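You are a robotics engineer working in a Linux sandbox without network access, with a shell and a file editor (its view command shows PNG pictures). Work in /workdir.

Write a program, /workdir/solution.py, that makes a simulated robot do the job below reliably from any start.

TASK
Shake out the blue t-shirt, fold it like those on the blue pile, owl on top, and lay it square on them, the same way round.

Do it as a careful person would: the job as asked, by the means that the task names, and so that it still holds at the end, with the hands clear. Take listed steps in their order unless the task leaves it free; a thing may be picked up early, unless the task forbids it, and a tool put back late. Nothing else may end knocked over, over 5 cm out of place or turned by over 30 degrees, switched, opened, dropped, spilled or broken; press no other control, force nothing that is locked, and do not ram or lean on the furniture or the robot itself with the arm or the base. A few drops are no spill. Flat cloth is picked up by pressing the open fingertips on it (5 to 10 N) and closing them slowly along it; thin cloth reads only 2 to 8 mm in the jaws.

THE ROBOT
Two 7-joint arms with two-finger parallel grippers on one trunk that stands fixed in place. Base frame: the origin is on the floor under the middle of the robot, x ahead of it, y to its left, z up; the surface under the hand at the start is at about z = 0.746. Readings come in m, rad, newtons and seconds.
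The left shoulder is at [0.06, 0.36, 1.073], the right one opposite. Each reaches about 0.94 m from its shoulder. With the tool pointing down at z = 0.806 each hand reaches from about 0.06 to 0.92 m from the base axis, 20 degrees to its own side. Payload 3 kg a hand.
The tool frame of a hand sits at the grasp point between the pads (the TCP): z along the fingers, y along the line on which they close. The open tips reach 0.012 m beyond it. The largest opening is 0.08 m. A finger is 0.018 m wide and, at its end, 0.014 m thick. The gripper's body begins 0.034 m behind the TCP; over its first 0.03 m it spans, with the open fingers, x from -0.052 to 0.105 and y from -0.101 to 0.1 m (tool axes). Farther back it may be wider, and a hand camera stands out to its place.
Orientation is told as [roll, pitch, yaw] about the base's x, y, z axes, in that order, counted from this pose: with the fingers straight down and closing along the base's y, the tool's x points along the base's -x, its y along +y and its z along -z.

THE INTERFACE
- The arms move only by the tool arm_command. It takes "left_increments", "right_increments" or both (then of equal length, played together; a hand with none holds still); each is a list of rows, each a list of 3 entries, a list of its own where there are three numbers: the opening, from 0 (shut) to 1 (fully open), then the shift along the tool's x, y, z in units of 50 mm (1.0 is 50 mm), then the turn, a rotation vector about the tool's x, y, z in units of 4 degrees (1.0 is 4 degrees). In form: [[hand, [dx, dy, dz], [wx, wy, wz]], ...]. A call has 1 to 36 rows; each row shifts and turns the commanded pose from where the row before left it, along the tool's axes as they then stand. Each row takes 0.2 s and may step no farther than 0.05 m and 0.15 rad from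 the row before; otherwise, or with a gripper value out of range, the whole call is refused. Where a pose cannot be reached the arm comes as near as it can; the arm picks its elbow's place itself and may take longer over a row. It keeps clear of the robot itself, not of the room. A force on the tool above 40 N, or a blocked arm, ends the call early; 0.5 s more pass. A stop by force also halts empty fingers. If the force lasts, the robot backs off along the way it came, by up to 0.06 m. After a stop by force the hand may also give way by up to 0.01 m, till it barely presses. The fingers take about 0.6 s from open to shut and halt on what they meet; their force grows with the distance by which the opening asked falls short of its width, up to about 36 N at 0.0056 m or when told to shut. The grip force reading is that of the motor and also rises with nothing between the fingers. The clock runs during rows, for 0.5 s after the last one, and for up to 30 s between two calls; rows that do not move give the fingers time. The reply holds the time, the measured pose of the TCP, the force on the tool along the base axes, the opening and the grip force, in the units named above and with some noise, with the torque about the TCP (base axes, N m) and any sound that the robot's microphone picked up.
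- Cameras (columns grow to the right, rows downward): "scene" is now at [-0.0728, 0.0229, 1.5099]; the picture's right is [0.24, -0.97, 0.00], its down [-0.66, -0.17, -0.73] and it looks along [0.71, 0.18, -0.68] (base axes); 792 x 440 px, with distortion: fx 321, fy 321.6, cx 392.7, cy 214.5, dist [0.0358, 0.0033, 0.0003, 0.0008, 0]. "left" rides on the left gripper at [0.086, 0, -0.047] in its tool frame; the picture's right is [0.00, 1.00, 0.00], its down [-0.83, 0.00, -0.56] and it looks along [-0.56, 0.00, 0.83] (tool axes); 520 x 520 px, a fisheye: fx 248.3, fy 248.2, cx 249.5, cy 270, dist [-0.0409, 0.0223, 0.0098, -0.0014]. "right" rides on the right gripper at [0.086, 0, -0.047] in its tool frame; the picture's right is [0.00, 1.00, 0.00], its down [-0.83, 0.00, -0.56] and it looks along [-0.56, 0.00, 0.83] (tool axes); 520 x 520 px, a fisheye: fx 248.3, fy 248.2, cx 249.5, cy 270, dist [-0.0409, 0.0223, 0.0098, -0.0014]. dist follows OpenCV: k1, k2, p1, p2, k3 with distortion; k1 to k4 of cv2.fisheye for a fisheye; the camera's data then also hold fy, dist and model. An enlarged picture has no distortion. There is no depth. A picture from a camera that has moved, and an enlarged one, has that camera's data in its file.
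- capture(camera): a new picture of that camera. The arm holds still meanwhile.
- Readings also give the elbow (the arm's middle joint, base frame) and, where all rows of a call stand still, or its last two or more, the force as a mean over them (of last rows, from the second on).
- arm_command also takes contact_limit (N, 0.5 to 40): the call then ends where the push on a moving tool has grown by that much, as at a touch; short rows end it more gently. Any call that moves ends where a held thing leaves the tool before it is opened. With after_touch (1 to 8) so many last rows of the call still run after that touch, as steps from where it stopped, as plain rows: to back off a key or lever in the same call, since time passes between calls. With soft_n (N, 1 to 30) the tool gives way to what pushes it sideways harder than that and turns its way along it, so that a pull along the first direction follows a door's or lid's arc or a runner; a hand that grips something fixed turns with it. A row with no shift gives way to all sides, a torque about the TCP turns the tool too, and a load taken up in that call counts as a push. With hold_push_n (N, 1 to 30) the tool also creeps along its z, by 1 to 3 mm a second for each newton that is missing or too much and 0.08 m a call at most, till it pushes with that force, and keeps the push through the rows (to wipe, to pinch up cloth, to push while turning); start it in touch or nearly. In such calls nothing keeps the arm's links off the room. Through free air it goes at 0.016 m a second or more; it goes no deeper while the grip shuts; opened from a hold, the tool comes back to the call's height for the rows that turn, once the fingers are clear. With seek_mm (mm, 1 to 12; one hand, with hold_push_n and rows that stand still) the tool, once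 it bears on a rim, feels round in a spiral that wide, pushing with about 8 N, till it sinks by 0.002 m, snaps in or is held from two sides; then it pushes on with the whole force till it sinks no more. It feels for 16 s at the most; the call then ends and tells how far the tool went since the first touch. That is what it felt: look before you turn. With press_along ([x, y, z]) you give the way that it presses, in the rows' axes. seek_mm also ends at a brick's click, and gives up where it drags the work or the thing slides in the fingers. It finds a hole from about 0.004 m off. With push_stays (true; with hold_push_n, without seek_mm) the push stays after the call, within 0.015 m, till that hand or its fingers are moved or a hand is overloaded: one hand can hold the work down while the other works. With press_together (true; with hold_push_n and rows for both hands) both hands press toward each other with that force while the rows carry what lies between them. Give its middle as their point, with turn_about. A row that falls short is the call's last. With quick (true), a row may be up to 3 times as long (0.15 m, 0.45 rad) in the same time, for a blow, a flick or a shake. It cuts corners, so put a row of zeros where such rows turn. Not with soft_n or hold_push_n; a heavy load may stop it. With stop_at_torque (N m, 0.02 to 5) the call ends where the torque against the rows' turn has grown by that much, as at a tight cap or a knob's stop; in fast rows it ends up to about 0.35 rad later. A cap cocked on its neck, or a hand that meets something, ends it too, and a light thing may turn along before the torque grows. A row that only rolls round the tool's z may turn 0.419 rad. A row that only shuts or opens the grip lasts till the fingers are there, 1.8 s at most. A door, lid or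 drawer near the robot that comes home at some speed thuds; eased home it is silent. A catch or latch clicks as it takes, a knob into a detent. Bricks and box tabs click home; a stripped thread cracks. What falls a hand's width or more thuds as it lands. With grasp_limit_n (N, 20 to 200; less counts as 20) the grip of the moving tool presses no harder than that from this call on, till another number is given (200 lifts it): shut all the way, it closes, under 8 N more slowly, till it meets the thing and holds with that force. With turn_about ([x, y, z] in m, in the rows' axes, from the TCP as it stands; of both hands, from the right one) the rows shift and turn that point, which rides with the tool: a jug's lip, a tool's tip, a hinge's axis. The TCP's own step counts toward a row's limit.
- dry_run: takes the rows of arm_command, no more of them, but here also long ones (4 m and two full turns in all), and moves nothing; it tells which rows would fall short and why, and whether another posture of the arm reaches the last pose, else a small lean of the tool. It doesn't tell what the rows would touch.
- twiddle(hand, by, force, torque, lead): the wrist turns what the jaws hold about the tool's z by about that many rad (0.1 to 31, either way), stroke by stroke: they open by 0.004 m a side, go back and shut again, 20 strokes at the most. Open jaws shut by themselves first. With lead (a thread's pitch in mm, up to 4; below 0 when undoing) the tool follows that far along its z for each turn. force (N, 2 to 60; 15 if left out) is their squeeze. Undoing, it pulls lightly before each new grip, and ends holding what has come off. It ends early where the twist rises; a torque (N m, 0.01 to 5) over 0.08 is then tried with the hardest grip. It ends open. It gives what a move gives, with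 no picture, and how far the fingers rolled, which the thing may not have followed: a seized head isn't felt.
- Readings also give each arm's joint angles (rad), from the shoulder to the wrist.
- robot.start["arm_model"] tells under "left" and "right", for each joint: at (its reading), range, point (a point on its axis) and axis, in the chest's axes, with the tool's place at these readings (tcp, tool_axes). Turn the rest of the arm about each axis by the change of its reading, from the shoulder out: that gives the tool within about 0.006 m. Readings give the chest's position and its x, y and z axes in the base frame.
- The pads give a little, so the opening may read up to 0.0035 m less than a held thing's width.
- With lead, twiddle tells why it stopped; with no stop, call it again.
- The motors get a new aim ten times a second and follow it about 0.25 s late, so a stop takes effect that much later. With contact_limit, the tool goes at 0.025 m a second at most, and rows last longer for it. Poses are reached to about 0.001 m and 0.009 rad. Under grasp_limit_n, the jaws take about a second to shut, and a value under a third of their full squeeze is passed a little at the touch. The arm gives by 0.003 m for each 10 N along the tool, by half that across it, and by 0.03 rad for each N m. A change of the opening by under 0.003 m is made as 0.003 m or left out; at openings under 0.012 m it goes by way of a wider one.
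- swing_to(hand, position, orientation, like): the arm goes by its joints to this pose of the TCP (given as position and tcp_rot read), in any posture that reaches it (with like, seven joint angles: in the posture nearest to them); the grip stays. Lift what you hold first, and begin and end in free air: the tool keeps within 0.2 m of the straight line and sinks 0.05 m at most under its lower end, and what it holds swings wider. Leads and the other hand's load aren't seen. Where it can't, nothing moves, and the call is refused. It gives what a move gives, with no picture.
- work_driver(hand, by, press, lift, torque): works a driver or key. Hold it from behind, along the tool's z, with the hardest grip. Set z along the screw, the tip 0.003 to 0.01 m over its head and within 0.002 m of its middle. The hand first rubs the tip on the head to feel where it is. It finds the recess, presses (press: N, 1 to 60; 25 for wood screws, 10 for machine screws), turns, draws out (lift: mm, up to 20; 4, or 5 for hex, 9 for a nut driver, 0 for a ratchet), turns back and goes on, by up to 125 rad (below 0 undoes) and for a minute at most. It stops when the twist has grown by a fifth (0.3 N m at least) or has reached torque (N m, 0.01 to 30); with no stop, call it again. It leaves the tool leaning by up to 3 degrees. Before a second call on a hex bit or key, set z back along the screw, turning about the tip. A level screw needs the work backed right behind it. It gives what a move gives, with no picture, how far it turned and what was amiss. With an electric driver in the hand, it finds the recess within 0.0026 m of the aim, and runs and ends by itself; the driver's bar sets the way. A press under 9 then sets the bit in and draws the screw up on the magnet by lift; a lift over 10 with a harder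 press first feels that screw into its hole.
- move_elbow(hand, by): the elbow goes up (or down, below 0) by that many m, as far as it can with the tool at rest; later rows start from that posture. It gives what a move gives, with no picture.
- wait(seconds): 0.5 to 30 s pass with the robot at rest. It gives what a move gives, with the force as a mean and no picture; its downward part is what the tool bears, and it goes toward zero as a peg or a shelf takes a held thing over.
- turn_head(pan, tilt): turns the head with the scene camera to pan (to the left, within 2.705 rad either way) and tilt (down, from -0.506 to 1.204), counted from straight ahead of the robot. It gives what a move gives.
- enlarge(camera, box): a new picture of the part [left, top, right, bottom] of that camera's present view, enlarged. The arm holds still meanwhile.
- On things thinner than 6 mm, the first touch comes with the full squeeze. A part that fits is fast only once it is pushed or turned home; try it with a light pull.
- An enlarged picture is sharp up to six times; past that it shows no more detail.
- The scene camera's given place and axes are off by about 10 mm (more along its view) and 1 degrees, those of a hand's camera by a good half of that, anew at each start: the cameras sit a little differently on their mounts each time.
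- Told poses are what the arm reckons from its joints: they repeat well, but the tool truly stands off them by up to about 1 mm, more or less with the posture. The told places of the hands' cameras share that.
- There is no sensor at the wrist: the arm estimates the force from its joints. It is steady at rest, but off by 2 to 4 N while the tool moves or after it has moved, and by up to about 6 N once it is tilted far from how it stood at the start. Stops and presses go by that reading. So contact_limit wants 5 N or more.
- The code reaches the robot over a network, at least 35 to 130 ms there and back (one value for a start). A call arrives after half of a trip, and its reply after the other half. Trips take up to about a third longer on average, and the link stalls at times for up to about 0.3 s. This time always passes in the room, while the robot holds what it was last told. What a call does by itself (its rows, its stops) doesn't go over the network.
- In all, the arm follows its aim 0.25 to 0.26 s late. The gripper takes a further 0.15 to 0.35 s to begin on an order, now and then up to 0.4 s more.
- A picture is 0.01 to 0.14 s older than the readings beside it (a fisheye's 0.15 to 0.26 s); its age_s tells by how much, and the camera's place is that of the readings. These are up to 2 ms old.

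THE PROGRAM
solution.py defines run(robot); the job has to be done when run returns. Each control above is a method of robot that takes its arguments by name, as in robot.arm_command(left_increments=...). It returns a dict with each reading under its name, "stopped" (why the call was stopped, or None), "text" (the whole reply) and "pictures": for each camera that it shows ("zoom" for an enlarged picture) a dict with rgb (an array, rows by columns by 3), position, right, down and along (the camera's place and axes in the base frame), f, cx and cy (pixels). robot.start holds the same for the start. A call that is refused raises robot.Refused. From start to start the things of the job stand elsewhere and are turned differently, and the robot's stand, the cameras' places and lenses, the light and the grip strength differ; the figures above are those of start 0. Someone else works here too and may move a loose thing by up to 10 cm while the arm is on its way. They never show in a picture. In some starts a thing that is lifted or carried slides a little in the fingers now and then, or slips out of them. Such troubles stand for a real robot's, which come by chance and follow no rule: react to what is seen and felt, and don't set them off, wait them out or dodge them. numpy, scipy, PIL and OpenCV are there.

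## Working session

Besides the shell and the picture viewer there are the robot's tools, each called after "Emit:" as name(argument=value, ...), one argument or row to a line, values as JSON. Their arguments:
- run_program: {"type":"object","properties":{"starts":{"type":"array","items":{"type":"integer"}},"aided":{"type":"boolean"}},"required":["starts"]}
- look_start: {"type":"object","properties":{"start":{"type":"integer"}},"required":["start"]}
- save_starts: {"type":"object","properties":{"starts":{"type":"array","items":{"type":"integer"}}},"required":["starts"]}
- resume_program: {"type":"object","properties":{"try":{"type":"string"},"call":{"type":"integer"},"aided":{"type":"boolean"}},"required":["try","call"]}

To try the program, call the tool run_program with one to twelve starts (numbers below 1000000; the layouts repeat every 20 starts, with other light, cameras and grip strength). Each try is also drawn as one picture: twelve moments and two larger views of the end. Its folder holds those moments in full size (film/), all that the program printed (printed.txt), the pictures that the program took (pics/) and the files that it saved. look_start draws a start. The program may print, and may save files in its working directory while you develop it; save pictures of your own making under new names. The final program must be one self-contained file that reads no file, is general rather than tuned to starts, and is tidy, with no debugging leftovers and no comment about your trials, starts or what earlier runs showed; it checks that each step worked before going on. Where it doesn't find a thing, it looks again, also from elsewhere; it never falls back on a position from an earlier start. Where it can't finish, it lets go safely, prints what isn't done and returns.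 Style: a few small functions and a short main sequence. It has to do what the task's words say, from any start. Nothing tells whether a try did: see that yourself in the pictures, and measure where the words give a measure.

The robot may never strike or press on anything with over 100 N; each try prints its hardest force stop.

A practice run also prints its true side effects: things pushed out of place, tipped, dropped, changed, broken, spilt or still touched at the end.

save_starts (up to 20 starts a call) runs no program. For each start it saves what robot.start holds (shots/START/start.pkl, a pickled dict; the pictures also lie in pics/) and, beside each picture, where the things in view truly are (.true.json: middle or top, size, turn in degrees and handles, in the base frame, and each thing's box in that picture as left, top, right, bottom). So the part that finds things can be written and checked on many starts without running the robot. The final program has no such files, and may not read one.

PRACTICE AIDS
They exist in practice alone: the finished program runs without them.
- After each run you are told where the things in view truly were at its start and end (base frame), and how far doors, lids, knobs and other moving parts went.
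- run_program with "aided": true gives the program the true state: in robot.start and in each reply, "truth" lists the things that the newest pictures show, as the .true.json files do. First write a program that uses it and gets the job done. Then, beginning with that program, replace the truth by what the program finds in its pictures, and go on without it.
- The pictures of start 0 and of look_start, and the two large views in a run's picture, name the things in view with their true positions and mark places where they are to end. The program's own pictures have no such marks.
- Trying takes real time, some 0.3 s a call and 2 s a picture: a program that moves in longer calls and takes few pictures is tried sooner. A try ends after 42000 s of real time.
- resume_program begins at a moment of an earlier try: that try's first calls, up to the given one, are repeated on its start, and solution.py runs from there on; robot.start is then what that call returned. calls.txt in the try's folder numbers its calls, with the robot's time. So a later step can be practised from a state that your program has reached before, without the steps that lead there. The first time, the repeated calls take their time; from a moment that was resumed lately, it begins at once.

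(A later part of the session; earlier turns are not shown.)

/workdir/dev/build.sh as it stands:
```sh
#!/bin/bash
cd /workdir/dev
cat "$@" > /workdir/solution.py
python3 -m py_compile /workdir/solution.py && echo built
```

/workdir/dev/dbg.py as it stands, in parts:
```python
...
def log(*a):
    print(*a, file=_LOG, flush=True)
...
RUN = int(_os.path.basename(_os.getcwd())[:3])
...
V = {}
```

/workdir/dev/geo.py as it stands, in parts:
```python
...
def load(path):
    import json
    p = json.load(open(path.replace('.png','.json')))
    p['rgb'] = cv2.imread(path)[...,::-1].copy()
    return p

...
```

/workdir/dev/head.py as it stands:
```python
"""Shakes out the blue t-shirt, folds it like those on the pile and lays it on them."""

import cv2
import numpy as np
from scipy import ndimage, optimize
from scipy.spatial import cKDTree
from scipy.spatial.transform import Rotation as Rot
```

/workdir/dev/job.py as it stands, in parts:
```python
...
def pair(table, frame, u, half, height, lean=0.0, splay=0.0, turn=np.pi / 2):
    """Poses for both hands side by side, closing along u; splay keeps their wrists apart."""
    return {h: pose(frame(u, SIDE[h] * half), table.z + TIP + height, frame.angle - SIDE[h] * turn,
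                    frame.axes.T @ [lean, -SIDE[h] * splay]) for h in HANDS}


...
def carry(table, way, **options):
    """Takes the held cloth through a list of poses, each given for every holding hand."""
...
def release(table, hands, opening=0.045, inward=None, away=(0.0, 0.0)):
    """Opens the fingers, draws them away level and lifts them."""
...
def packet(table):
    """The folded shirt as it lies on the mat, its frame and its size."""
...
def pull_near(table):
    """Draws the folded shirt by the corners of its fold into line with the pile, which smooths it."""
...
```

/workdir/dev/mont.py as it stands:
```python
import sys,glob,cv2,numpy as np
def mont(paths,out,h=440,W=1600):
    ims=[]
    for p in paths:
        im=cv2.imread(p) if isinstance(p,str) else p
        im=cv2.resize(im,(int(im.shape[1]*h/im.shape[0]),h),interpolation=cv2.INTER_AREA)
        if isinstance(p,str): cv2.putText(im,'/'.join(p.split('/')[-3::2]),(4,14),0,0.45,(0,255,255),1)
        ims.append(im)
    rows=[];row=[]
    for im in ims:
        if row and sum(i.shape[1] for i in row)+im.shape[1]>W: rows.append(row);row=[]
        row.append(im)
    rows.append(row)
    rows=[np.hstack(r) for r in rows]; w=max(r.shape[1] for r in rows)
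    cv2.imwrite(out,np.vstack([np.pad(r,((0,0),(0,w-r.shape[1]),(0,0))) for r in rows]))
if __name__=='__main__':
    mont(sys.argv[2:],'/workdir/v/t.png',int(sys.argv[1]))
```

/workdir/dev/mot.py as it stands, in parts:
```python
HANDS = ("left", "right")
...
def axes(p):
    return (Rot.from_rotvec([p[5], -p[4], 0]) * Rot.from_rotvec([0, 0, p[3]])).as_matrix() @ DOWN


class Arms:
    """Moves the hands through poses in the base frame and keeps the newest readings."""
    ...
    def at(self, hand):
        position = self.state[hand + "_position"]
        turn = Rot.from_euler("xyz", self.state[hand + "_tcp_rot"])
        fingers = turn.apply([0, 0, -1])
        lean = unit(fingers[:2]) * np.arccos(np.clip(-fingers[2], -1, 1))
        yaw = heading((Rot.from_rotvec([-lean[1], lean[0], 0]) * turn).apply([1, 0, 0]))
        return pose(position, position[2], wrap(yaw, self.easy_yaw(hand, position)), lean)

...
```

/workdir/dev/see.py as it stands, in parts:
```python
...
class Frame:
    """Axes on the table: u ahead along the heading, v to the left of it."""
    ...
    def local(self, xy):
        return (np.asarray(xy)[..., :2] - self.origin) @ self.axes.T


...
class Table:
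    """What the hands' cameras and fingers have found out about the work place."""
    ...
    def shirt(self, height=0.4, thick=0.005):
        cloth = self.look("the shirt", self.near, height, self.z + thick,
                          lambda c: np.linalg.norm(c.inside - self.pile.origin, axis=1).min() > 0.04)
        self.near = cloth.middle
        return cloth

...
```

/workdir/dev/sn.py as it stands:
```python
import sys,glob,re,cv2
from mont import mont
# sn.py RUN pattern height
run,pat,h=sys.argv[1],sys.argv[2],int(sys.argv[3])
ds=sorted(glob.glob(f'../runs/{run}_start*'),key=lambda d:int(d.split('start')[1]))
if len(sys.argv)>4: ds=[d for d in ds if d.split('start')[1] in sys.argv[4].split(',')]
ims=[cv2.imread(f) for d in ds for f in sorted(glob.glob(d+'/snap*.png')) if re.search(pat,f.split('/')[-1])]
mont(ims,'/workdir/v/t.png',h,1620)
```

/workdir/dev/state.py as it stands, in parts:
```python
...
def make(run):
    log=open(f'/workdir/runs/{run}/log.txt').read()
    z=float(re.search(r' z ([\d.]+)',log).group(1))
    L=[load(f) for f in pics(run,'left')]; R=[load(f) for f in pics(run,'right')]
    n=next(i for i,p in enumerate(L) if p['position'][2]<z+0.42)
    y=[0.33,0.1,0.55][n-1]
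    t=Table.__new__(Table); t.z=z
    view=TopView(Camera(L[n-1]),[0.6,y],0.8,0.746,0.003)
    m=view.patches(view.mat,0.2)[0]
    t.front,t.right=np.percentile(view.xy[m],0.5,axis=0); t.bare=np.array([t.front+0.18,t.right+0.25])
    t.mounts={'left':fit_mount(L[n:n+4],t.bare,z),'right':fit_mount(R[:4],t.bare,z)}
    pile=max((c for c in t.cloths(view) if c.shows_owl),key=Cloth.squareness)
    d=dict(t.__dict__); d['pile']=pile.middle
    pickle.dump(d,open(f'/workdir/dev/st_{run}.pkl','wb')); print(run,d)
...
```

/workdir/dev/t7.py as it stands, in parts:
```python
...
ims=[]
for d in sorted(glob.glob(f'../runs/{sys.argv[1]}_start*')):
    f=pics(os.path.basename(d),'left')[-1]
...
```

View /workdir/v/t.png

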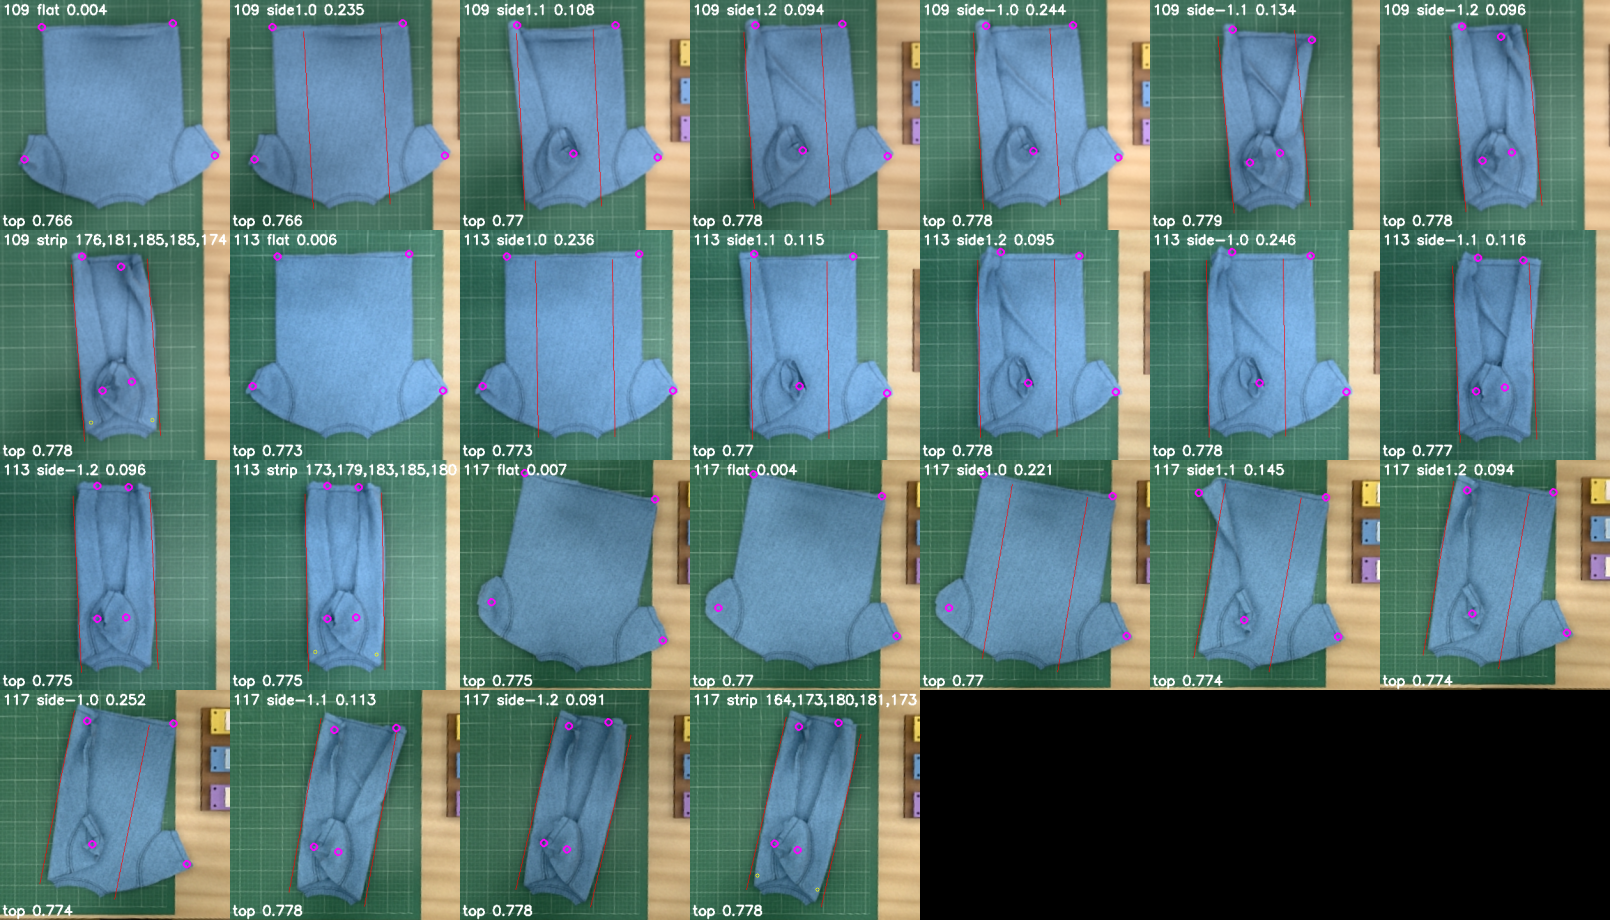

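```bash
cd /workdir/dev && cat > cuff.py <<'E'
import sys,glob,re,numpy as np
# cuff.py RUN: cuff v (R, L) and hem corners at strip / packets / end, in the shirt's frame; end size
for d in sorted(glob.glob(f'../runs/{sys.argv[1]}_start*'),key=lambda d:int(d.split('start')[1])):
    T=None; out=[]; var=''
    for l in open(d+'/log.txt'):
        if l.startswith('frame'): var=l[l.index('{'):].strip()
        if l.startswith('    T'):
            v=[np.array(eval(x)) for x in re.findall(r'-?\d\.\d+(?:,-?\d\.\d+)+',l)]
            T=v; top=l.split()[-1]
        m=re.match(r'snap \d+ (strip|packet|end)',l)
        if m and T:
            own,mid,size,N=T[:4],T[4],T[5],T[6]
            u=(N-mid)[:2]; u/=np.linalg.norm(u)
            if m[1]=='strip': u=-u; out=[]
            w=np.array([-u[1],u[0]])
            out.append(f"{m[1][0]}: R{1000*(own[2]-mid)[:2]@w:4.0f} L{1000*(own[3]-mid)[:2]@w:4.0f}"+('' if m[1]=='strip' else f" {1000*size[0]:.0f}x{1000*size[1]:.0f} {top[2:]:3}"))
    print(d.split('start')[1],' | '.join(out),var)
E
python3 cuff.py 035; python3 - <<'E'
import json,glob
f=sorted(glob.glob('/workdir/shots/*/pics/*left*.true.json')+glob.glob('/workdir/shots/*/*.true.json'))[:1]
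print(f)
for t in json.load(open(f[0])) if isinstance(json.load(open(f[0])),list) else json.load(open(f[0])).get('things',[]):
    if 'shirt' in t['name']: print(t)
E
sed -n 138,146p ../runs/035_start113/log.txt | cut -c1-330;  sed -n 182,190p ../runs/035_start113/log.txt | cut -c1-250
```

```text
108 s: R  12 L -60 | p: R  11 L -56 179x208 781 | p: R   9 L -60 178x203 777 | e: R -18 L -56 213x188 815 {}
109 s: R  34 L -37 | p: R-102 L  44 183x206 783 | p: R-104 L  41 187x204 783 | e: R-103 L  59 187x214 82  {'again': False}
110 s: R  33 L -44 | p: R  20 L -36 194x200 791 | p: R  19 L -35 193x199 776 | e: R   2 L -38 202x178 821 {'again': False}
111 s: R   9 L -26 | p: R -23 L -23 200x170 794 | p: R -23 L -23 177x198 782 | e: R -56 L -25 174x203 818 {}
112 s: R  29 L  29 | p: R -41 L  51 184x206 783 | p: R -43 L  49 186x204 777 | e: R -51 L  55 179x210 815 {'again': False}
113 s: R  45 L -23 | p: R -33 L  53 188x214 78  | p: R -37 L  48 188x209 777 | e: R -49 L  59 186x219 817 {'again': False}
114 s: R  55 L -37 | p: R -86 L  40 177x214 783 | p: R -84 L  41 174x205 783 | e: R-102 L  53 175x213 82  {}
115 s: R  47 L -47 | p: R -68 L -39 177x216 78  | p: R -68 L -38 175x204 78  | e: R -75 L -35 208x174 819 {}
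116 s: R  12 L   9 | p: R  -9 L  66 173x187 817 | p: R -13 L  63 189x204 777 | e: R -32 L  78 199x198 819 {'again': False}
117 s: R  52 L  -4 | p: R -73 L   2 219x136 787 | p: R -71 L   3 182x213 783 | e: R -86 L  13 182x214 819 {}
118 s: R  47 L -32 | p: R  16 L -37 177x212 784 | p: R  16 L -36 184x198 781 | e: R   7 L -40 187x212 816 {'again': False}
119 s: R  18 L -33 | p: R  23 L -32 176x218 78  | p: R  22 L -33 175x210 776 | e: R   6 L -36 217x192 819 {'again': False}
['/workdir/shots/0/pics/000_left.true.json']
{'name': 'blue t-shirt', 'centre': [0.692, 0.244, 0.774], 'corners': [[0.582, 0.271, 0.746], [0.765, 0.14, 0.75], [0.798, 0.223, 0.744], [0.6, 0.325, 0.745]], 'top_z': 0.853, 'own_corners': [[0.616, 0.222, 0.743], [0.684, 0.246, 0.743], [0.762, 0.159, 0.743], [0.621, 0.307, 0.743]], 'lies_open': 0.2, 'neck': [0.779, 0.241, 0.747], 'box': [166, 286, 263, 382]}
    T own 0.781,0.167,0.757 0.778,0.094,0.750 0.469,0.167,0.757 0.472,0.099,0.756 mid 0.570,0.126,0.749 size 0.160,0.416,0.172 N 0.356,0.118,0.744 open 0.51 top 0.775
snap 11 strip 173,179,183,185,180
[100 arm 2s t=210]  l:0.565,0.325,0.974 -0.99,0.00,-0.00 F0,1,-1 w79.6 e1.39 q-0.1,0.0,0.2 r:0.572,-0.077,0.976 1.01,-0.00,0.00 F-2,-1,-0 w39.9 e1.36 q0.2,0.2,0.3
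[101 arm 25s t=214]  l:0.389,0.196,0.766 -1.55,0.05,-0.15 F1,-1,-2 w44.5 e1.34 q0.0,0.4,0.5 r:0.385,0.053,0.766 1.59,0.05,0.15 F-0,-0,1 w44.9 e1.30 q0.6,0.5,0.2
[102 arm 43s t=216] stopped in row 5 (left hand): the force on the tool passed its limit at 49 N (the readings are from after the stop); the commanded l:0.391,0.195,0.759 -1.55,0.05,-0.15 F0,0,1 w44.5 e1.34 q0.0,0.4,0.5 r:0.385,0.054,0.759 1.59,0.05,0.15 F-0,0,1 w44.9 e1.30 q0.6,0.6,0.2
[103 arm 33s t=218]  l:0.391,0.195,0.758 -1.55,0.05,-0.15 F0,1,2 w44.5 e1.34 q0.0,0.4,0.5 r:0.386,0.055,0.758 1.59,0.05,0.15 F0,-4,14 w45.1 e1.30 q0.6,0.6,0.2
[104 arm 35s t=219]  l:0.391,0.195,0.758 -1.55,0.05,-0.15 F0,1,3 w44.5 e1.34 q0.0,0.4,0.5 r:0.386,0.055,0.758 1.59,0.05,0.15 F0,-2,4 w44.9 e1.30 q0.6,0.6,0.2
[105 arm 31s t=221]  l:0.391,0.194,0.758 -1.55,0.05,-0.15 F-3,2,15 w44.5 e1.33 q0.0,0.4,0.5 r:0.386,0.055,0.759 1.59,0.05,0.15 F0,-0,2 w44.9 e1.30 q0.6,0.6,0.2
[106 arm 27s t=222]  l:0.391,0.195,0.758 -1.55,0.05,-0.15 F-0,2,10 w44.5 e1.34 q0.0,0.4,0.5 r:0.386,0.055,0.758 1.59,0.05,0.15 F0,-2,6 w44.9 e1.30 q0.6,0.6,0.2
[132 arm 12s t=280]  l:0.408,0.176,0.771 -0.00,-0.00,-0.12 F0,2,-1 w67.8 e1.35 q0.2,0.3,0.3
[133 arm 50s t=282]  l:0.408,0.175,0.760 -0.00,0.00,-0.12 F1,2,3 w67.6 e1.34 q0.2,0.4,0.3
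[134 arm 52s t=283]  l:0.408,0.175,0.760 -0.00,0.00,-0.12 F-0,3,7 w67.8 e1.34 q0.2,0.4,0.3
[135 arm 29s t=284]  l:0.408,0.174,0.760 -0.00,0.00,-0.13 F0,3,3 w67.6 e1.34 q0.2,0.4,0.3
[136 arm 101s t=287] stopped in row 7 (left hand): the held thing left the tool; the commanded pose is now the measured one l:0.409,0.149,0.764 0.00,0.00,-0.13 F0,1,4 w14.7 e1.34 q0.3,0.4,0.2
[137 arm 46s t=288]  l:0.410,0.148,0.765 0.00,0.00,-0.13 F-0,-0,6 w8.0 e1.34 q0.3,0.4,0.3
grab [8.0]
[138 arm 96s t=291]  l:0.414,0.451,0.793 0.02,0.00,-0.11 F-0,0,-2 w7.8 e1.37 q-0.3,0.2,0.1
[139 arm 133s t=295]  l:0.413,0.734,0.808 0.01,0.00,-0.00 F2,-2,8 w8.2 e1.33 q-0.6,0.4,-0.2
```

```bash
cd /workdir/dev && for s in 109 114 117; do grep -A12 "strip" ../runs/035_start$s/log.txt | cut -c1-200; done; sed -n 100,112p ../runs/035_start109/calls.txt | cut -c1-150; cat setv.py ev.py
```

```text
snap 11 strip 176,181,185,185,174
[99 arm 2s t=215]  l:0.554,0.295,0.974 -0.92,-0.01,-0.01 F-2,0,0 w80.1 e1.39 q-0.2,-0.0,0.3 r:0.586,-0.103,0.976 1.08,0.00,0.01 F1,-1,-2 w40.3 e1.36 q0.1,0.2,0.4
[100 arm 13s t=218]  l:0.387,0.155,0.765 -1.50,0.06,-0.14 F-2,-1,1 w45.1 e1.34 q0.2,0.4,0.3 r:0.393,0.009,0.767 1.64,0.04,0.15 F2,-0,-0 w45.3 e1.31 q0.5,0.5,0.3
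[101 arm 30s t=220]  l:0.388,0.154,0.759 -1.50,0.06,-0.14 F-3,-1,3 w45.1 e1.34 q0.2,0.4,0.3 r:0.394,0.011,0.758 1.64,0.04,0.15 F4,-0,4 w45.3 e1.31 q0.5,0.5,0.2
[102 arm 32s t=221]  l:0.388,0.154,0.758 -1.50,0.06,-0.14 F-3,-0,6 w45.1 e1.33 q0.2,0.4,0.3 r:0.394,0.011,0.758 1.64,0.04,0.15 F0,-1,8 w45.3 e1.31 q0.5,0.5,0.2
[103 arm 99s t=227]  l:0.388,0.154,0.759 -1.50,0.07,-0.14 F-2,-2,7 w6.6 e1.33 q0.2,0.4,0.3 r:0.394,0.012,0.759 1.64,0.05,0.16 F2,-1,8 w7.9 e1.31 q0.5,0.5,0.2
grab [6.6, 7.9]
[104 arm 109s t=232]  l:0.740,0.182,0.797 -1.49,-0.43,-0.20 F-0,0,0 w5.5 e1.13 q0.0,1.2,0.3 r:0.756,0.039,0.794 1.65,-0.07,0.36 F1,0,-0 w4.4 e1.10 q0.2,1.3,0.5
[105 arm 146s t=238]  l:0.740,0.181,0.796 -1.49,-0.43,-0.20 F-0,1,1 w40.5 e1.12 q0.0,1.2,0.3 r:0.756,0.038,0.794 1.65,-0.07,0.36 F3,1,-0 w40.5 e1.10 q0.2,1.3,0.5
[106 arm 38s t=240]  l:0.770,0.184,0.896 -1.49,-0.31,-0.23 F-1,-0,-0 w40.5 e1.17 q-0.0,1.0,0.4 r:0.785,0.040,0.894 1.65,0.04,0.43 F2,1,1 w40.5 e1.15 q0.2,1.1,0.5
[107 arm 2s t=244]  r:0.420,-0.367,1.041 0.00,0.01,0.00 F0,-0,0 w40.5 e1.38 q-0.4,-0.6,0.3
[108 arm 2s t=248]  l:0.720,0.102,1.044 -0.00,-0.26,-0.02 F-0,1,1 w80.1 e1.24 q0.3,0.8,0.1
[109 cap 1s t=248] taken
snap 17 strip 177,179,179,179,170
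[162 arm 2s t=360]  l:0.568,0.273,0.975 -1.00,0.00,-0.00 F0,1,-0 w79.9 e1.39 q-0.2,0.0,0.3 r:0.569,-0.128,0.975 1.00,0.00,0.00 F2,-0,-0 w40.3 e1.37 q0.1,0.2,0.3
[163 arm 27s t=364]  l:0.392,0.146,0.767 -1.57,0.05,-0.14 F-0,-1,-1 w44.8 e1.34 q0.2,0.4,0.3 r:0.381,0.004,0.768 1.57,0.05,0.15 F2,-2,-1 w44.4 e1.32 q0.5,0.5,0.2
[164 arm 38s t=366]  l:0.392,0.145,0.758 -1.57,0.05,-0.14 F-2,0,2 w44.8 e1.33 q0.2,0.4,0.3 r:0.381,0.005,0.758 1.57,0.05,0.15 F0,-2,4 w44.4 e1.31 q0.6,0.5,0.2
[165 arm 37s t=367]  l:0.392,0.145,0.758 -1.57,0.05,-0.14 F-3,0,7 w44.8 e1.33 q0.2,0.4,0.3 r:0.382,0.006,0.758 1.58,0.05,0.15 F0,-3,6 w44.4 e1.31 q0.6,0.5,0.2
[166 arm 68s t=370]  l:0.393,0.144,0.759 -1.57,0.05,-0.15 F-2,-1,8 w4.4 e1.33 q0.2,0.4,0.3 r:0.383,0.006,0.758 1.58,0.05,0.15 F2,-0,7 w5.9 e1.31 q0.6,0.5,0.2
grab [4.4, 5.9]
[167 arm 118s t=374]  l:0.742,0.147,0.794 -1.57,-0.40,-0.18 F1,0,-1 w4.1 e1.12 q0.1,1.2,0.3 r:0.752,0.002,0.792 1.57,-0.15,0.33 F1,1,-0 w4.8 e1.11 q0.1,1.2,0.5
[168 arm 28s t=375]  l:0.742,0.148,0.794 -1.57,-0.39,-0.19 F1,0,-1 w40.0 e1.12 q0.1,1.2,0.3 r:0.751,0.002,0.794 1.57,-0.15,0.33 F2,-0,-1 w40.0 e1.11 q0.1,1.2,0.5
[169 arm 31s t=376]  l:0.772,0.147,0.895 -1.57,-0.27,-0.22 F1,0,-1 w40.0 e1.17 q0.0,1.0,0.3 r:0.781,0.001,0.893 1.57,-0.05,0.39 F1,-1,-2 w40.0 e1.15 q0.1,1.1,0.5
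[170 arm 17s t=380]  r:0.420,-0.394,1.044 -0.00,0.00,-0.01 F0,-1,-1 w40.0 e1.38 q-0.4,-0.6,0.3
[171 arm 3s t=384]  l:0.719,0.075,1.043 0.00,-0.23,-0.03 F-0,-0,-1 w79.9 e1.24 q0.3,0.8,0.1
[172 cap 1s t=384] taken
snap 15 strip 164,173,180,181,173
[140 arm 2s t=319]  l:0.612,0.355,0.974 -1.23,0.00,-0.00 F-0,0,1 w80.0 e1.37 q-0.6,0.2,0.6 r:0.523,-0.036,0.975 0.77,-0.00,0.00 F0,-0,-0 w40.0 e1.37 q0.6,0.2,-0.0
[141 arm 24s t=323]  l:0.407,0.272,0.767 -1.80,0.02,-0.15 F-1,0,1 w45.0 e1.35 q-0.3,0.3,0.5 r:0.372,0.132,0.766 1.34,0.08,0.14 F0,-0,-0 w45.0 e1.29 q0.9,0.6,0.1
[142 arm 35s t=324]  l:0.407,0.271,0.761 -1.80,0.02,-0.15 F0,0,1 w45.0 e1.34 q-0.2,0.4,0.5 r:0.373,0.134,0.758 1.34,0.08,0.14 F-1,-0,6 w45.0 e1.28 q0.9,0.6,0.1
[143 arm 37s t=326]  l:0.408,0.271,0.758 -1.80,0.02,-0.15 F0,-1,6 w45.0 e1.34 q-0.2,0.4,0.5 r:0.374,0.135,0.758 1.34,0.08,0.14 F-2,-1,8 w45.0 e1.28 q0.9,0.6,0.1
[144 arm 73s t=328]  l:0.408,0.271,0.758 -1.80,0.02,-0.15 F1,0,6 w4.3 e1.34 q-0.2,0.4,0.5 r:0.373,0.135,0.758 1.35,0.09,0.14 F-1,-0,8 w5.3 e1.28 q0.9,0.6,0.1
grab [4.3, 5.3]
[145 arm 116s t=333]  l:0.759,0.189,0.797 -1.80,-0.32,-0.08 F-1,-2,0 w4.0 e1.13 q0.1,1.1,0.3 r:0.730,0.047,0.794 1.34,-0.20,0.42 F0,-0,1 w4.7 e1.11 q0.3,1.2,0.4
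[146 arm 42s t=334]  l:0.759,0.189,0.798 -1.80,-0.32,-0.09 F-1,-0,2 w40.0 e1.13 q0.1,1.1,0.3 r:0.730,0.048,0.794 1.34,-0.20,0.42 F0,-0,1 w39.7 e1.11 q0.3,1.2,0.4
[147 arm 26s t=335]  l:0.788,0.182,0.897 -1.80,-0.20,-0.11 F-1,0,1 w40.0 e1.17 q0.0,1.0,0.3 r:0.759,0.042,0.894 1.34,-0.12,0.45 F-1,1,0 w39.7 e1.15 q0.2,1.1,0.4
[148 arm 12s t=339]  r:0.420,-0.351,1.041 0.00,0.00,0.01 F0,2,1 w39.7 e1.39 q-0.1,-0.6,0.1
[149 arm 2s t=343]  l:0.716,0.140,1.043 0.00,-0.30,0.00 F-1,-0,1 w80.0 e1.25 q0.3,0.7,0.0
[150 cap 1s t=343] taken
100 218.1 s arm_command
101 219.7 s arm_command
102 221.3 s arm_command
103 226.9 s arm_command
104 231.8 s arm_command
105 238.2 s arm_command
106 240.3 s arm_command
107 243.7 s arm_command
108 247.5 s arm_command
109 247.6 s capture
110 250.1 s arm_command
111 253.8 s arm_command
112 255.4 s arm_command
import sys,pickle
V=eval('dict('+sys.argv[1]+')'); V.setdefault('name',' '.join(f'{k}{v}' for k,v in V.items() if k!='run'))
pickle.dump(V,open('/workdir/dev/variant.pkl','wb')); print(V)
import sys,glob,cv2
from mont import mont
ims=[]
for r in sys.argv[1:]:
    ims+=[cv2.imread(f)[70:290,70:290] for f in sorted(glob.glob(f'../runs/{r}_start*/snap*.png'))]
    ims+=[cv2.imread(sorted(glob.glob(f'../runs/{r}_start*/pics/*left.png'))[-1])[180:400,100:420]]
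mont(ims,'/workdir/v/t.png',290,1640)
```

```bash
cd /workdir/dev && cat > res.py <<'E'

def restore(robot):
    V.update(_pickle.load(open("/workdir/dev/variant.pkl", "rb")))
    table = Table.__new__(Table)
    table.__dict__.update(_pickle.load(open(f"/workdir/runs/{V['run']}/state.pkl", "rb")))
    table.arms, table.pile = Arms(robot), Frame(*table.pile)
    log("frame", V)
    return table
E
cat > x36.py <<'E'

def run(robot):
    table = restore(robot)
    arms = table.arms
    l, r = arms.at("left"), arms.at("right")
    frame = Frame((l + r)[:2] / 2, l[3] + np.pi / 2)
    mid = V.get("mid", 0.04)
    frame = Frame(frame(-mid, 0), frame.angle)
    grips = {h: frame.local(arms.at(h))[0] for h in HANDS}
    def way(start, end):
        ts = np.linspace(0, np.pi, V.get("n", 9) + 1)[1:]
        return [(start + (end - start) * (1 - np.cos(t)) / 2, V["h"] * np.sin(t) ** V.get("p", 1) + V.get("rest", 0.045) * t / np.pi, -V.get("tilt", 0.5) * t / np.pi) for t in ts]
    arcs = [[pair(table, frame, u, 0.072, height, lean, 0.15)[h] for u, height, lean in way(grips[h], 0.438 - grips[h])] for h in HANDS]
    options = dict(quick=True, step=0.145) if V.get("q") else dict(step=V.get("step", 0.048))
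    carry(table, [dict(zip(HANDS, poses)) for poses in zip(*arcs)], **options)
    release(table, HANDS, 0.04, away=0.03 * frame.axes[0])
    table.near = frame(0.31, 0)
    packet(table)
    t = shirt(arms, True)
    print(V["name"], [round(1000 * frame.local(c)[1]) for c in t["own_corners"]], t["top_z"])
E
./build.sh head.py mot.py vis.py see.py unf.py dbg.py job.py res.py x36.py; python3 setv.py 'run="035_start109",h=0.14,n=5,q=1'
```

```text
built
{'run': '035_start109', 'h': 0.14, 'n': 5, 'q': 1, 'name': 'h0.14 n5 q1'}
```

Emit:
resume_program(
  try="035_start109",
  call=103,
  aided=true,
)

```text
start 109: the program ran to its end; ended at 241 s after 6 calls; force stops 0; side effects: none; picture: runs/036_start109/film.png
truly, at the start (base frame, m): blue t-shirt middle [0.676, 0.074, 0.774], its own corners (two of the hem, then the upper outer ends) [[0.597, 0.077, 0.743], [0.67, 0.078, 0.743], [0.715, -0.029, 0.743], [0.629, 0.156, 0.743]], the middle of its top edge [0.757, 0.043, 0.747], 20% lying open; purple album page middle [0.524, -0.255, 0.756], turned -90.0 degrees; blue album page middle [0.612, -0.255, 0.756], turned -90.0 degrees; yellow album page middle [0.7, -0.255, 0.756], turned -90.0 degrees; spacer strip middle [0.662, -0.35, 0.755], turned -90.0 degrees; spacer strip middle [0.662, -0.4, 0.755], turned -90.0 degrees; album back cover middle [0.552, -0.45, 0.767], turned -90.0 degrees; spacer strip middle [0.662, -0.45, 0.755], turned -90.0 degrees
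truly, at the end (base frame, m): blue t-shirt middle [0.687, 0.107, 0.759], its own corners (two of the hem, then the upper outer ends) [[0.765, 0.176, 0.749], [0.741, 0.091, 0.757], [0.724, 0.076, 0.764], [0.678, 0.174, 0.764]], the middle of its top edge [0.804, 0.123, 0.745], 27% lying open; purple album page middle [0.524, -0.255, 0.756], turned -90.0 degrees; album back cover middle [0.552, -0.45, 0.767], turned -90.0 degrees; blue album page middle [0.612, -0.255, 0.756], turned -90.0 degrees; spacer strip middle [0.662, -0.35, 0.755], turned -90.0 degrees; spacer strip middle [0.662, -0.4, 0.755], turned -90.0 degrees; spacer strip middle [0.662, -0.45, 0.755], turned -90.0 degrees; yellow album page middle [0.7, -0.255, 0.756], turned -90.0 degrees
h0.14 n5 q1 [67, -17, -30, 71] 0.789
```

```bash
cd /workdir/dev; cat ../runs/036*/printed.txt; python3 setv.py 'run="035_start109",h=0.07,p=0.6'
```

```text
h0.14 n5 q1 [67, -17, -30, 71] 0.789
{'run': '035_start109', 'h': 0.07, 'p': 0.6, 'name': 'h0.07 p0.6'}
```

Emit:
resume_program(
  try="035_start109",
  call=103,
  aided=true,
)

```text
start 109: the program ran to its end; ended at 242 s after 6 calls; force stops 0; side effects: none; picture: runs/037_start109/film.png
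truly, at the start (base frame, m): blue t-shirt middle [0.676, 0.074, 0.774], its own corners (two of the hem, then the upper outer ends) [[0.597, 0.077, 0.743], [0.67, 0.078, 0.743], [0.715, -0.029, 0.743], [0.629, 0.156, 0.743]], the middle of its top edge [0.757, 0.043, 0.747], 20% lying open; purple album page middle [0.524, -0.255, 0.756], turned -90.0 degrees; blue album page middle [0.612, -0.255, 0.756], turned -90.0 degrees; yellow album page middle [0.7, -0.255, 0.756], turned -90.0 degrees; spacer strip middle [0.662, -0.35, 0.755], turned -90.0 degrees; spacer strip middle [0.662, -0.4, 0.755], turned -90.0 degrees; album back cover middle [0.552, -0.45, 0.767], turned -90.0 degrees; spacer strip middle [0.662, -0.45, 0.755], turned -90.0 degrees
truly, at the end (base frame, m): blue t-shirt middle [0.693, 0.104, 0.756], its own corners (two of the hem, then the upper outer ends) [[0.774, 0.181, 0.749], [0.763, 0.078, 0.758], [0.725, 0.144, 0.754], [0.703, 0.075, 0.766]], the middle of its top edge [0.803, 0.119, 0.747], 27% lying open; purple album page middle [0.524, -0.255, 0.756], turned -90.0 degrees; album back cover middle [0.552, -0.45, 0.767], turned -90.0 degrees; blue album page middle [0.612, -0.255, 0.756], turned -90.0 degrees; spacer strip middle [0.662, -0.35, 0.755], turned -90.0 degrees; spacer strip middle [0.662, -0.4, 0.755], turned -90.0 degrees; spacer strip middle [0.662, -0.45, 0.755], turned -90.0 degrees; yellow album page middle [0.7, -0.255, 0.756], turned -90.0 degrees
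h0.07 p0.6 [71, -31, 37, -30] 0.785
```

```bash
cd /workdir/dev; cat ../runs/037*/printed.txt; python3 setv.py 'run="035_start109",h=0.07,p=0.6,n=5,q=1'
```

```text
h0.07 p0.6 [71, -31, 37, -30] 0.785
{'run': '035_start109', 'h': 0.07, 'p': 0.6, 'n': 5, 'q': 1, 'name': 'h0.07 p0.6 n5 q1'}
```

Emit:
resume_program(
  try="035_start109",
  call=103,
  aided=true,
)

```text
start 109: the program ran to its end; ended at 241 s after 6 calls; force stops 0; side effects: none; picture: runs/038_start109/film.png
truly, at the start (base frame, m): blue t-shirt middle [0.676, 0.074, 0.774], its own corners (two of the hem, then the upper outer ends) [[0.597, 0.077, 0.743], [0.67, 0.078, 0.743], [0.715, -0.029, 0.743], [0.629, 0.156, 0.743]], the middle of its top edge [0.757, 0.043, 0.747], 20% lying open; purple album page middle [0.524, -0.255, 0.756], turned -90.0 degrees; blue album page middle [0.612, -0.255, 0.756], turned -90.0 degrees; yellow album page middle [0.7, -0.255, 0.756], turned -90.0 degrees; spacer strip middle [0.662, -0.35, 0.755], turned -90.0 degrees; spacer strip middle [0.662, -0.4, 0.755], turned -90.0 degrees; album back cover middle [0.552, -0.45, 0.767], turned -90.0 degrees; spacer strip middle [0.662, -0.45, 0.755], turned -90.0 degrees
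truly, at the end (base frame, m): blue t-shirt middle [0.686, 0.104, 0.757], its own corners (two of the hem, then the upper outer ends) [[0.768, 0.178, 0.75], [0.753, 0.081, 0.756], [0.722, 0.143, 0.754], [0.696, 0.073, 0.765]], the middle of its top edge [0.741, 0.111, 0.787], 25% lying open; purple album page middle [0.524, -0.255, 0.756], turned -90.0 degrees; album back cover middle [0.552, -0.45, 0.767], turned -90.0 degrees; blue album page middle [0.612, -0.255, 0.756], turned -90.0 degrees; spacer strip middle [0.662, -0.35, 0.755], turned -90.0 degrees; spacer strip middle [0.662, -0.4, 0.755], turned -90.0 degrees; spacer strip middle [0.662, -0.45, 0.755], turned -90.0 degrees; yellow album page middle [0.7, -0.255, 0.756], turned -90.0 degrees
h0.07 p0.6 n5 q1 [68, -27, 37, -31] 0.813
```

```bash
cd /workdir/dev; cat ../runs/038*/printed.txt; python3 - <<'E'
import glob,cv2
from mont import mont
mont([cv2.imread(f)[50:310,50:310] for f in sorted(glob.glob('../runs/03[678]_*/snap*.png'))],'/workdir/v/t.png',300,1640)
E
```

```text
h0.07 p0.6 n5 q1 [68, -27, 37, -31] 0.813
```

View /workdir/v/t.png

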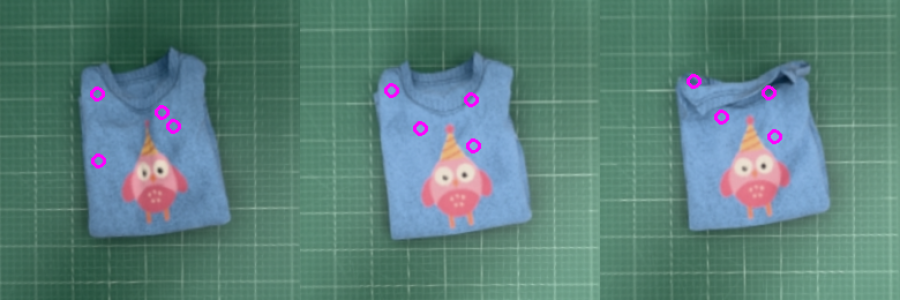

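```bash
cd /workdir/dev; python3 sn.py 035 'heap|lay1|flat' 230 114,115,116; grep -h "grab\|snap .* heap" ../runs/035_start116/log.txt | head -5
```

```text
snap 2 heap
grab [4.2]
snap 3 heap
grab [4.4, 2.7]
grab [3.5, 3.2]
```

View /workdir/v/t.png

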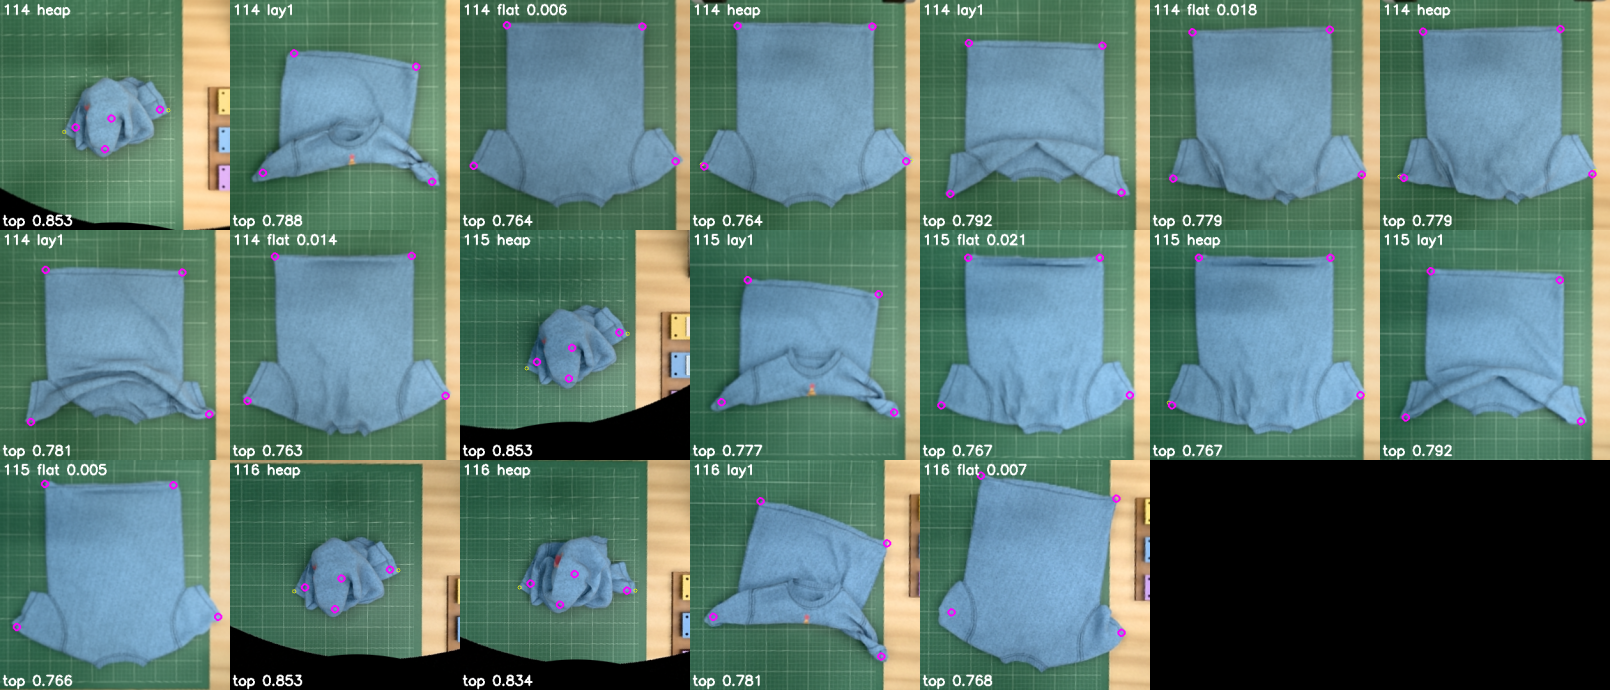

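```bash
cd /workdir/dev && sed -i 's/away=0.03 \* frame.axes\[0\]/away=V.get("away", 0.03) * frame.axes[0]/' x36.py && ./build.sh head.py mot.py vis.py see.py unf.py dbg.py job.py res.py x36.py; python3 setv.py 'run="035_start109",h=0.07,p=0.6,n=5,q=1,away=0.055'
```

```text
built
{'run': '035_start109', 'h': 0.07, 'p': 0.6, 'n': 5, 'q': 1, 'away': 0.055, 'name': 'h0.07 p0.6 n5 q1 away0.055'}
```

Emit:
resume_program(
  try="035_start109",
  call=103,
  aided=true,
)

```text
start 109: the program ran to its end; ended at 242 s after 6 calls; force stops 0; side effects: none; picture: runs/039_start109/film.png
truly, at the start (base frame, m): blue t-shirt middle [0.676, 0.074, 0.774], its own corners (two of the hem, then the upper outer ends) [[0.597, 0.077, 0.743], [0.67, 0.078, 0.743], [0.715, -0.029, 0.743], [0.629, 0.156, 0.743]], the middle of its top edge [0.757, 0.043, 0.747], 20% lying open; purple album page middle [0.524, -0.255, 0.756], turned -90.0 degrees; blue album page middle [0.612, -0.255, 0.756], turned -90.0 degrees; yellow album page middle [0.7, -0.255, 0.756], turned -90.0 degrees; spacer strip middle [0.662, -0.35, 0.755], turned -90.0 degrees; spacer strip middle [0.662, -0.4, 0.755], turned -90.0 degrees; album back cover middle [0.552, -0.45, 0.767], turned -90.0 degrees; spacer strip middle [0.662, -0.45, 0.755], turned -90.0 degrees
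truly, at the end (base frame, m): blue t-shirt middle [0.686, 0.104, 0.757], its own corners (two of the hem, then the upper outer ends) [[0.768, 0.178, 0.75], [0.752, 0.081, 0.756], [0.722, 0.143, 0.754], [0.696, 0.073, 0.765]], the middle of its top edge [0.742, 0.111, 0.787], 25% lying open; purple album page middle [0.524, -0.255, 0.756], turned -90.0 degrees; album back cover middle [0.552, -0.45, 0.767], turned -90.0 degrees; blue album page middle [0.612, -0.255, 0.756], turned -90.0 degrees; spacer strip middle [0.662, -0.35, 0.755], turned -90.0 degrees; spacer strip middle [0.662, -0.4, 0.755], turned -90.0 degrees; spacer strip middle [0.662, -0.45, 0.755], turned -90.0 degrees; yellow album page middle [0.7, -0.255, 0.756], turned -90.0 degrees
h0.07 p0.6 n5 q1 away0.055 [68, -27, 37, -31] 0.811
```

```bash
cd /workdir/dev && python3 setv.py 'run="035_start109",h=0.07,p=0.6,n=5,q=1,away=0.055,rest=0.03'
```

```text
{'run': '035_start109', 'h': 0.07, 'p': 0.6, 'n': 5, 'q': 1, 'away': 0.055, 'rest': 0.03, 'name': 'h0.07 p0.6 n5 q1 away0.055 rest0.03'}
```

Emit:
resume_program(
  try="035_start109",
  call=103,
  aided=true,
)

```text
start 109: the program ran to its end; ended at 242 s after 6 calls; force stops 0; side effects: none; picture: runs/040_start109/film.png
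truly, at the start (base frame, m): blue t-shirt middle [0.676, 0.074, 0.774], its own corners (two of the hem, then the upper outer ends) [[0.597, 0.077, 0.743], [0.67, 0.078, 0.743], [0.715, -0.029, 0.743], [0.629, 0.156, 0.743]], the middle of its top edge [0.757, 0.043, 0.747], 20% lying open; purple album page middle [0.524, -0.255, 0.756], turned -90.0 degrees; blue album page middle [0.612, -0.255, 0.756], turned -90.0 degrees; yellow album page middle [0.7, -0.255, 0.756], turned -90.0 degrees; spacer strip middle [0.662, -0.35, 0.755], turned -90.0 degrees; spacer strip middle [0.662, -0.4, 0.755], turned -90.0 degrees; album back cover middle [0.552, -0.45, 0.767], turned -90.0 degrees; spacer strip middle [0.662, -0.45, 0.755], turned -90.0 degrees
truly, at the end (base frame, m): blue t-shirt middle [0.687, 0.105, 0.756], its own corners (two of the hem, then the upper outer ends) [[0.775, 0.179, 0.749], [0.764, 0.084, 0.757], [0.709, 0.145, 0.755], [0.693, 0.074, 0.765]], the middle of its top edge [0.746, 0.107, 0.791], 25% lying open; purple album page middle [0.524, -0.255, 0.756], turned -90.0 degrees; album back cover middle [0.552, -0.45, 0.767], turned -90.0 degrees; blue album page middle [0.612, -0.255, 0.756], turned -90.0 degrees; spacer strip middle [0.662, -0.35, 0.755], turned -90.0 degrees; spacer strip middle [0.662, -0.4, 0.755], turned -90.0 degrees; spacer strip middle [0.662, -0.45, 0.755], turned -90.0 degrees; yellow album page middle [0.7, -0.255, 0.756], turned -90.0 degrees
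h0.07 p0.6 n5 q1 away0.055 rest0.03 [69, -25, 40, -30] 0.805
```

```bash
cd /workdir/dev; python3 - <<'E'
import glob,cv2
from mont import mont
mont([cv2.imread(f)[50:310,50:310] for f in sorted(glob.glob('../runs/039_*/snap*.png')+glob.glob('../runs/040_*/snap*.png'))],'/workdir/v/t.png',300,1640)
E
```

```text
(no output)
```

View /workdir/v/t.png

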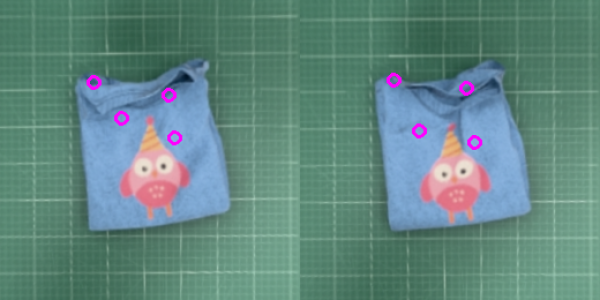

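```bash
cd /workdir/dev; cat >> x36.py <<'E'
    if V.get("pull"):
        pull_near(table)
        packet(table)
E
./build.sh head.py mot.py vis.py see.py unf.py dbg.py job.py res.py x36.py; python3 setv.py 'run="035_start109",h=0.06,p=0.6,n=5,q=1,away=0.03,rest=0.068'
```

```text
built
{'run': '035_start109', 'h': 0.06, 'p': 0.6, 'n': 5, 'q': 1, 'away': 0.03, 'rest': 0.068, 'name': 'h0.06 p0.6 n5 q1 away0.03 rest0.068'}
```

Emit:
resume_program(
  try="035_start109",
  call=103,
  aided=true,
)

```text
start 109: the program ran to its end; ended at 242 s after 6 calls; force stops 0; side effects: none; picture: runs/041_start109/film.png
truly, at the start (base frame, m): blue t-shirt middle [0.676, 0.074, 0.774], its own corners (two of the hem, then the upper outer ends) [[0.597, 0.077, 0.743], [0.67, 0.078, 0.743], [0.715, -0.029, 0.743], [0.629, 0.156, 0.743]], the middle of its top edge [0.757, 0.043, 0.747], 20% lying open; purple album page middle [0.524, -0.255, 0.756], turned -90.0 degrees; blue album page middle [0.612, -0.255, 0.756], turned -90.0 degrees; yellow album page middle [0.7, -0.255, 0.756], turned -90.0 degrees; spacer strip middle [0.662, -0.35, 0.755], turned -90.0 degrees; spacer strip middle [0.662, -0.4, 0.755], turned -90.0 degrees; album back cover middle [0.552, -0.45, 0.767], turned -90.0 degrees; spacer strip middle [0.662, -0.45, 0.755], turned -90.0 degrees
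truly, at the end (base frame, m): blue t-shirt middle [0.693, 0.105, 0.756], its own corners (two of the hem, then the upper outer ends) [[0.766, 0.176, 0.749], [0.756, 0.071, 0.757], [0.733, 0.134, 0.756], [0.708, 0.077, 0.767]], the middle of its top edge [0.806, 0.117, 0.744], 27% lying open; purple album page middle [0.524, -0.255, 0.756], turned -90.0 degrees; album back cover middle [0.552, -0.45, 0.767], turned -90.0 degrees; blue album page middle [0.612, -0.255, 0.756], turned -90.0 degrees; spacer strip middle [0.662, -0.35, 0.755], turned -90.0 degrees; spacer strip middle [0.662, -0.4, 0.755], turned -90.0 degrees; spacer strip middle [0.662, -0.45, 0.755], turned -90.0 degrees; yellow album page middle [0.7, -0.255, 0.756], turned -90.0 degrees
h0.06 p0.6 n5 q1 away0.03 rest0.068 [66, -38, 27, -28] 0.785
```

```bash
cd /workdir/dev && python3 setv.py 'run="035_start109",h=0.07,p=0.6,n=5,q=1,pull=1'
```

```text
{'run': '035_start109', 'h': 0.07, 'p': 0.6, 'n': 5, 'q': 1, 'pull': 1, 'name': 'h0.07 p0.6 n5 q1 pull1'}
```

Emit:
resume_program(
  try="035_start109",
  call=103,
  aided=true,
)

```text
start 109: the program ran to its end; ended at 272 s after 20 calls; force stops 0; side effects: none; picture: runs/042_start109/film.png
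truly, at the start (base frame, m): blue t-shirt middle [0.676, 0.074, 0.774], its own corners (two of the hem, then the upper outer ends) [[0.597, 0.077, 0.743], [0.67, 0.078, 0.743], [0.715, -0.029, 0.743], [0.629, 0.156, 0.743]], the middle of its top edge [0.757, 0.043, 0.747], 20% lying open; purple album page middle [0.524, -0.255, 0.756], turned -90.0 degrees; blue album page middle [0.612, -0.255, 0.756], turned -90.0 degrees; yellow album page middle [0.7, -0.255, 0.756], turned -90.0 degrees; spacer strip middle [0.662, -0.35, 0.755], turned -90.0 degrees; spacer strip middle [0.662, -0.4, 0.755], turned -90.0 degrees; album back cover middle [0.552, -0.45, 0.767], turned -90.0 degrees; spacer strip middle [0.662, -0.45, 0.755], turned -90.0 degrees
truly, at the end (base frame, m): blue t-shirt middle [0.426, 0.099, 0.756], its own corners (two of the hem, then the upper outer ends) [[0.52, 0.161, 0.75], [0.489, 0.065, 0.756], [0.468, 0.132, 0.755], [0.432, 0.067, 0.765]], the middle of its top edge [0.491, 0.103, 0.79], 24% lying open; purple album page middle [0.524, -0.255, 0.756], turned -90.0 degrees; album back cover middle [0.552, -0.45, 0.767], turned -90.0 degrees; blue album page middle [0.612, -0.255, 0.756], turned -90.0 degrees; spacer strip middle [0.662, -0.35, 0.755], turned -90.0 degrees; spacer strip middle [0.662, -0.4, 0.755], turned -90.0 degrees; spacer strip middle [0.662, -0.45, 0.755], turned -90.0 degrees; yellow album page middle [0.7, -0.255, 0.756], turned -90.0 degrees
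h0.07 p0.6 n5 q1 pull1 [68, -27, 37, -31] 0.813
```

```bash
cd /workdir/dev; ls ../runs | tail -3; python3 - <<'E'
import glob,cv2
from mont import mont
mont([cv2.imread(f)[50:310,50:310] for f in sorted(glob.glob('../runs/04[1-9]_*/snap*.png'))],'/workdir/v/t.png',300,1640)
E
```

```text
040_start109
041_start109
042_start109
```

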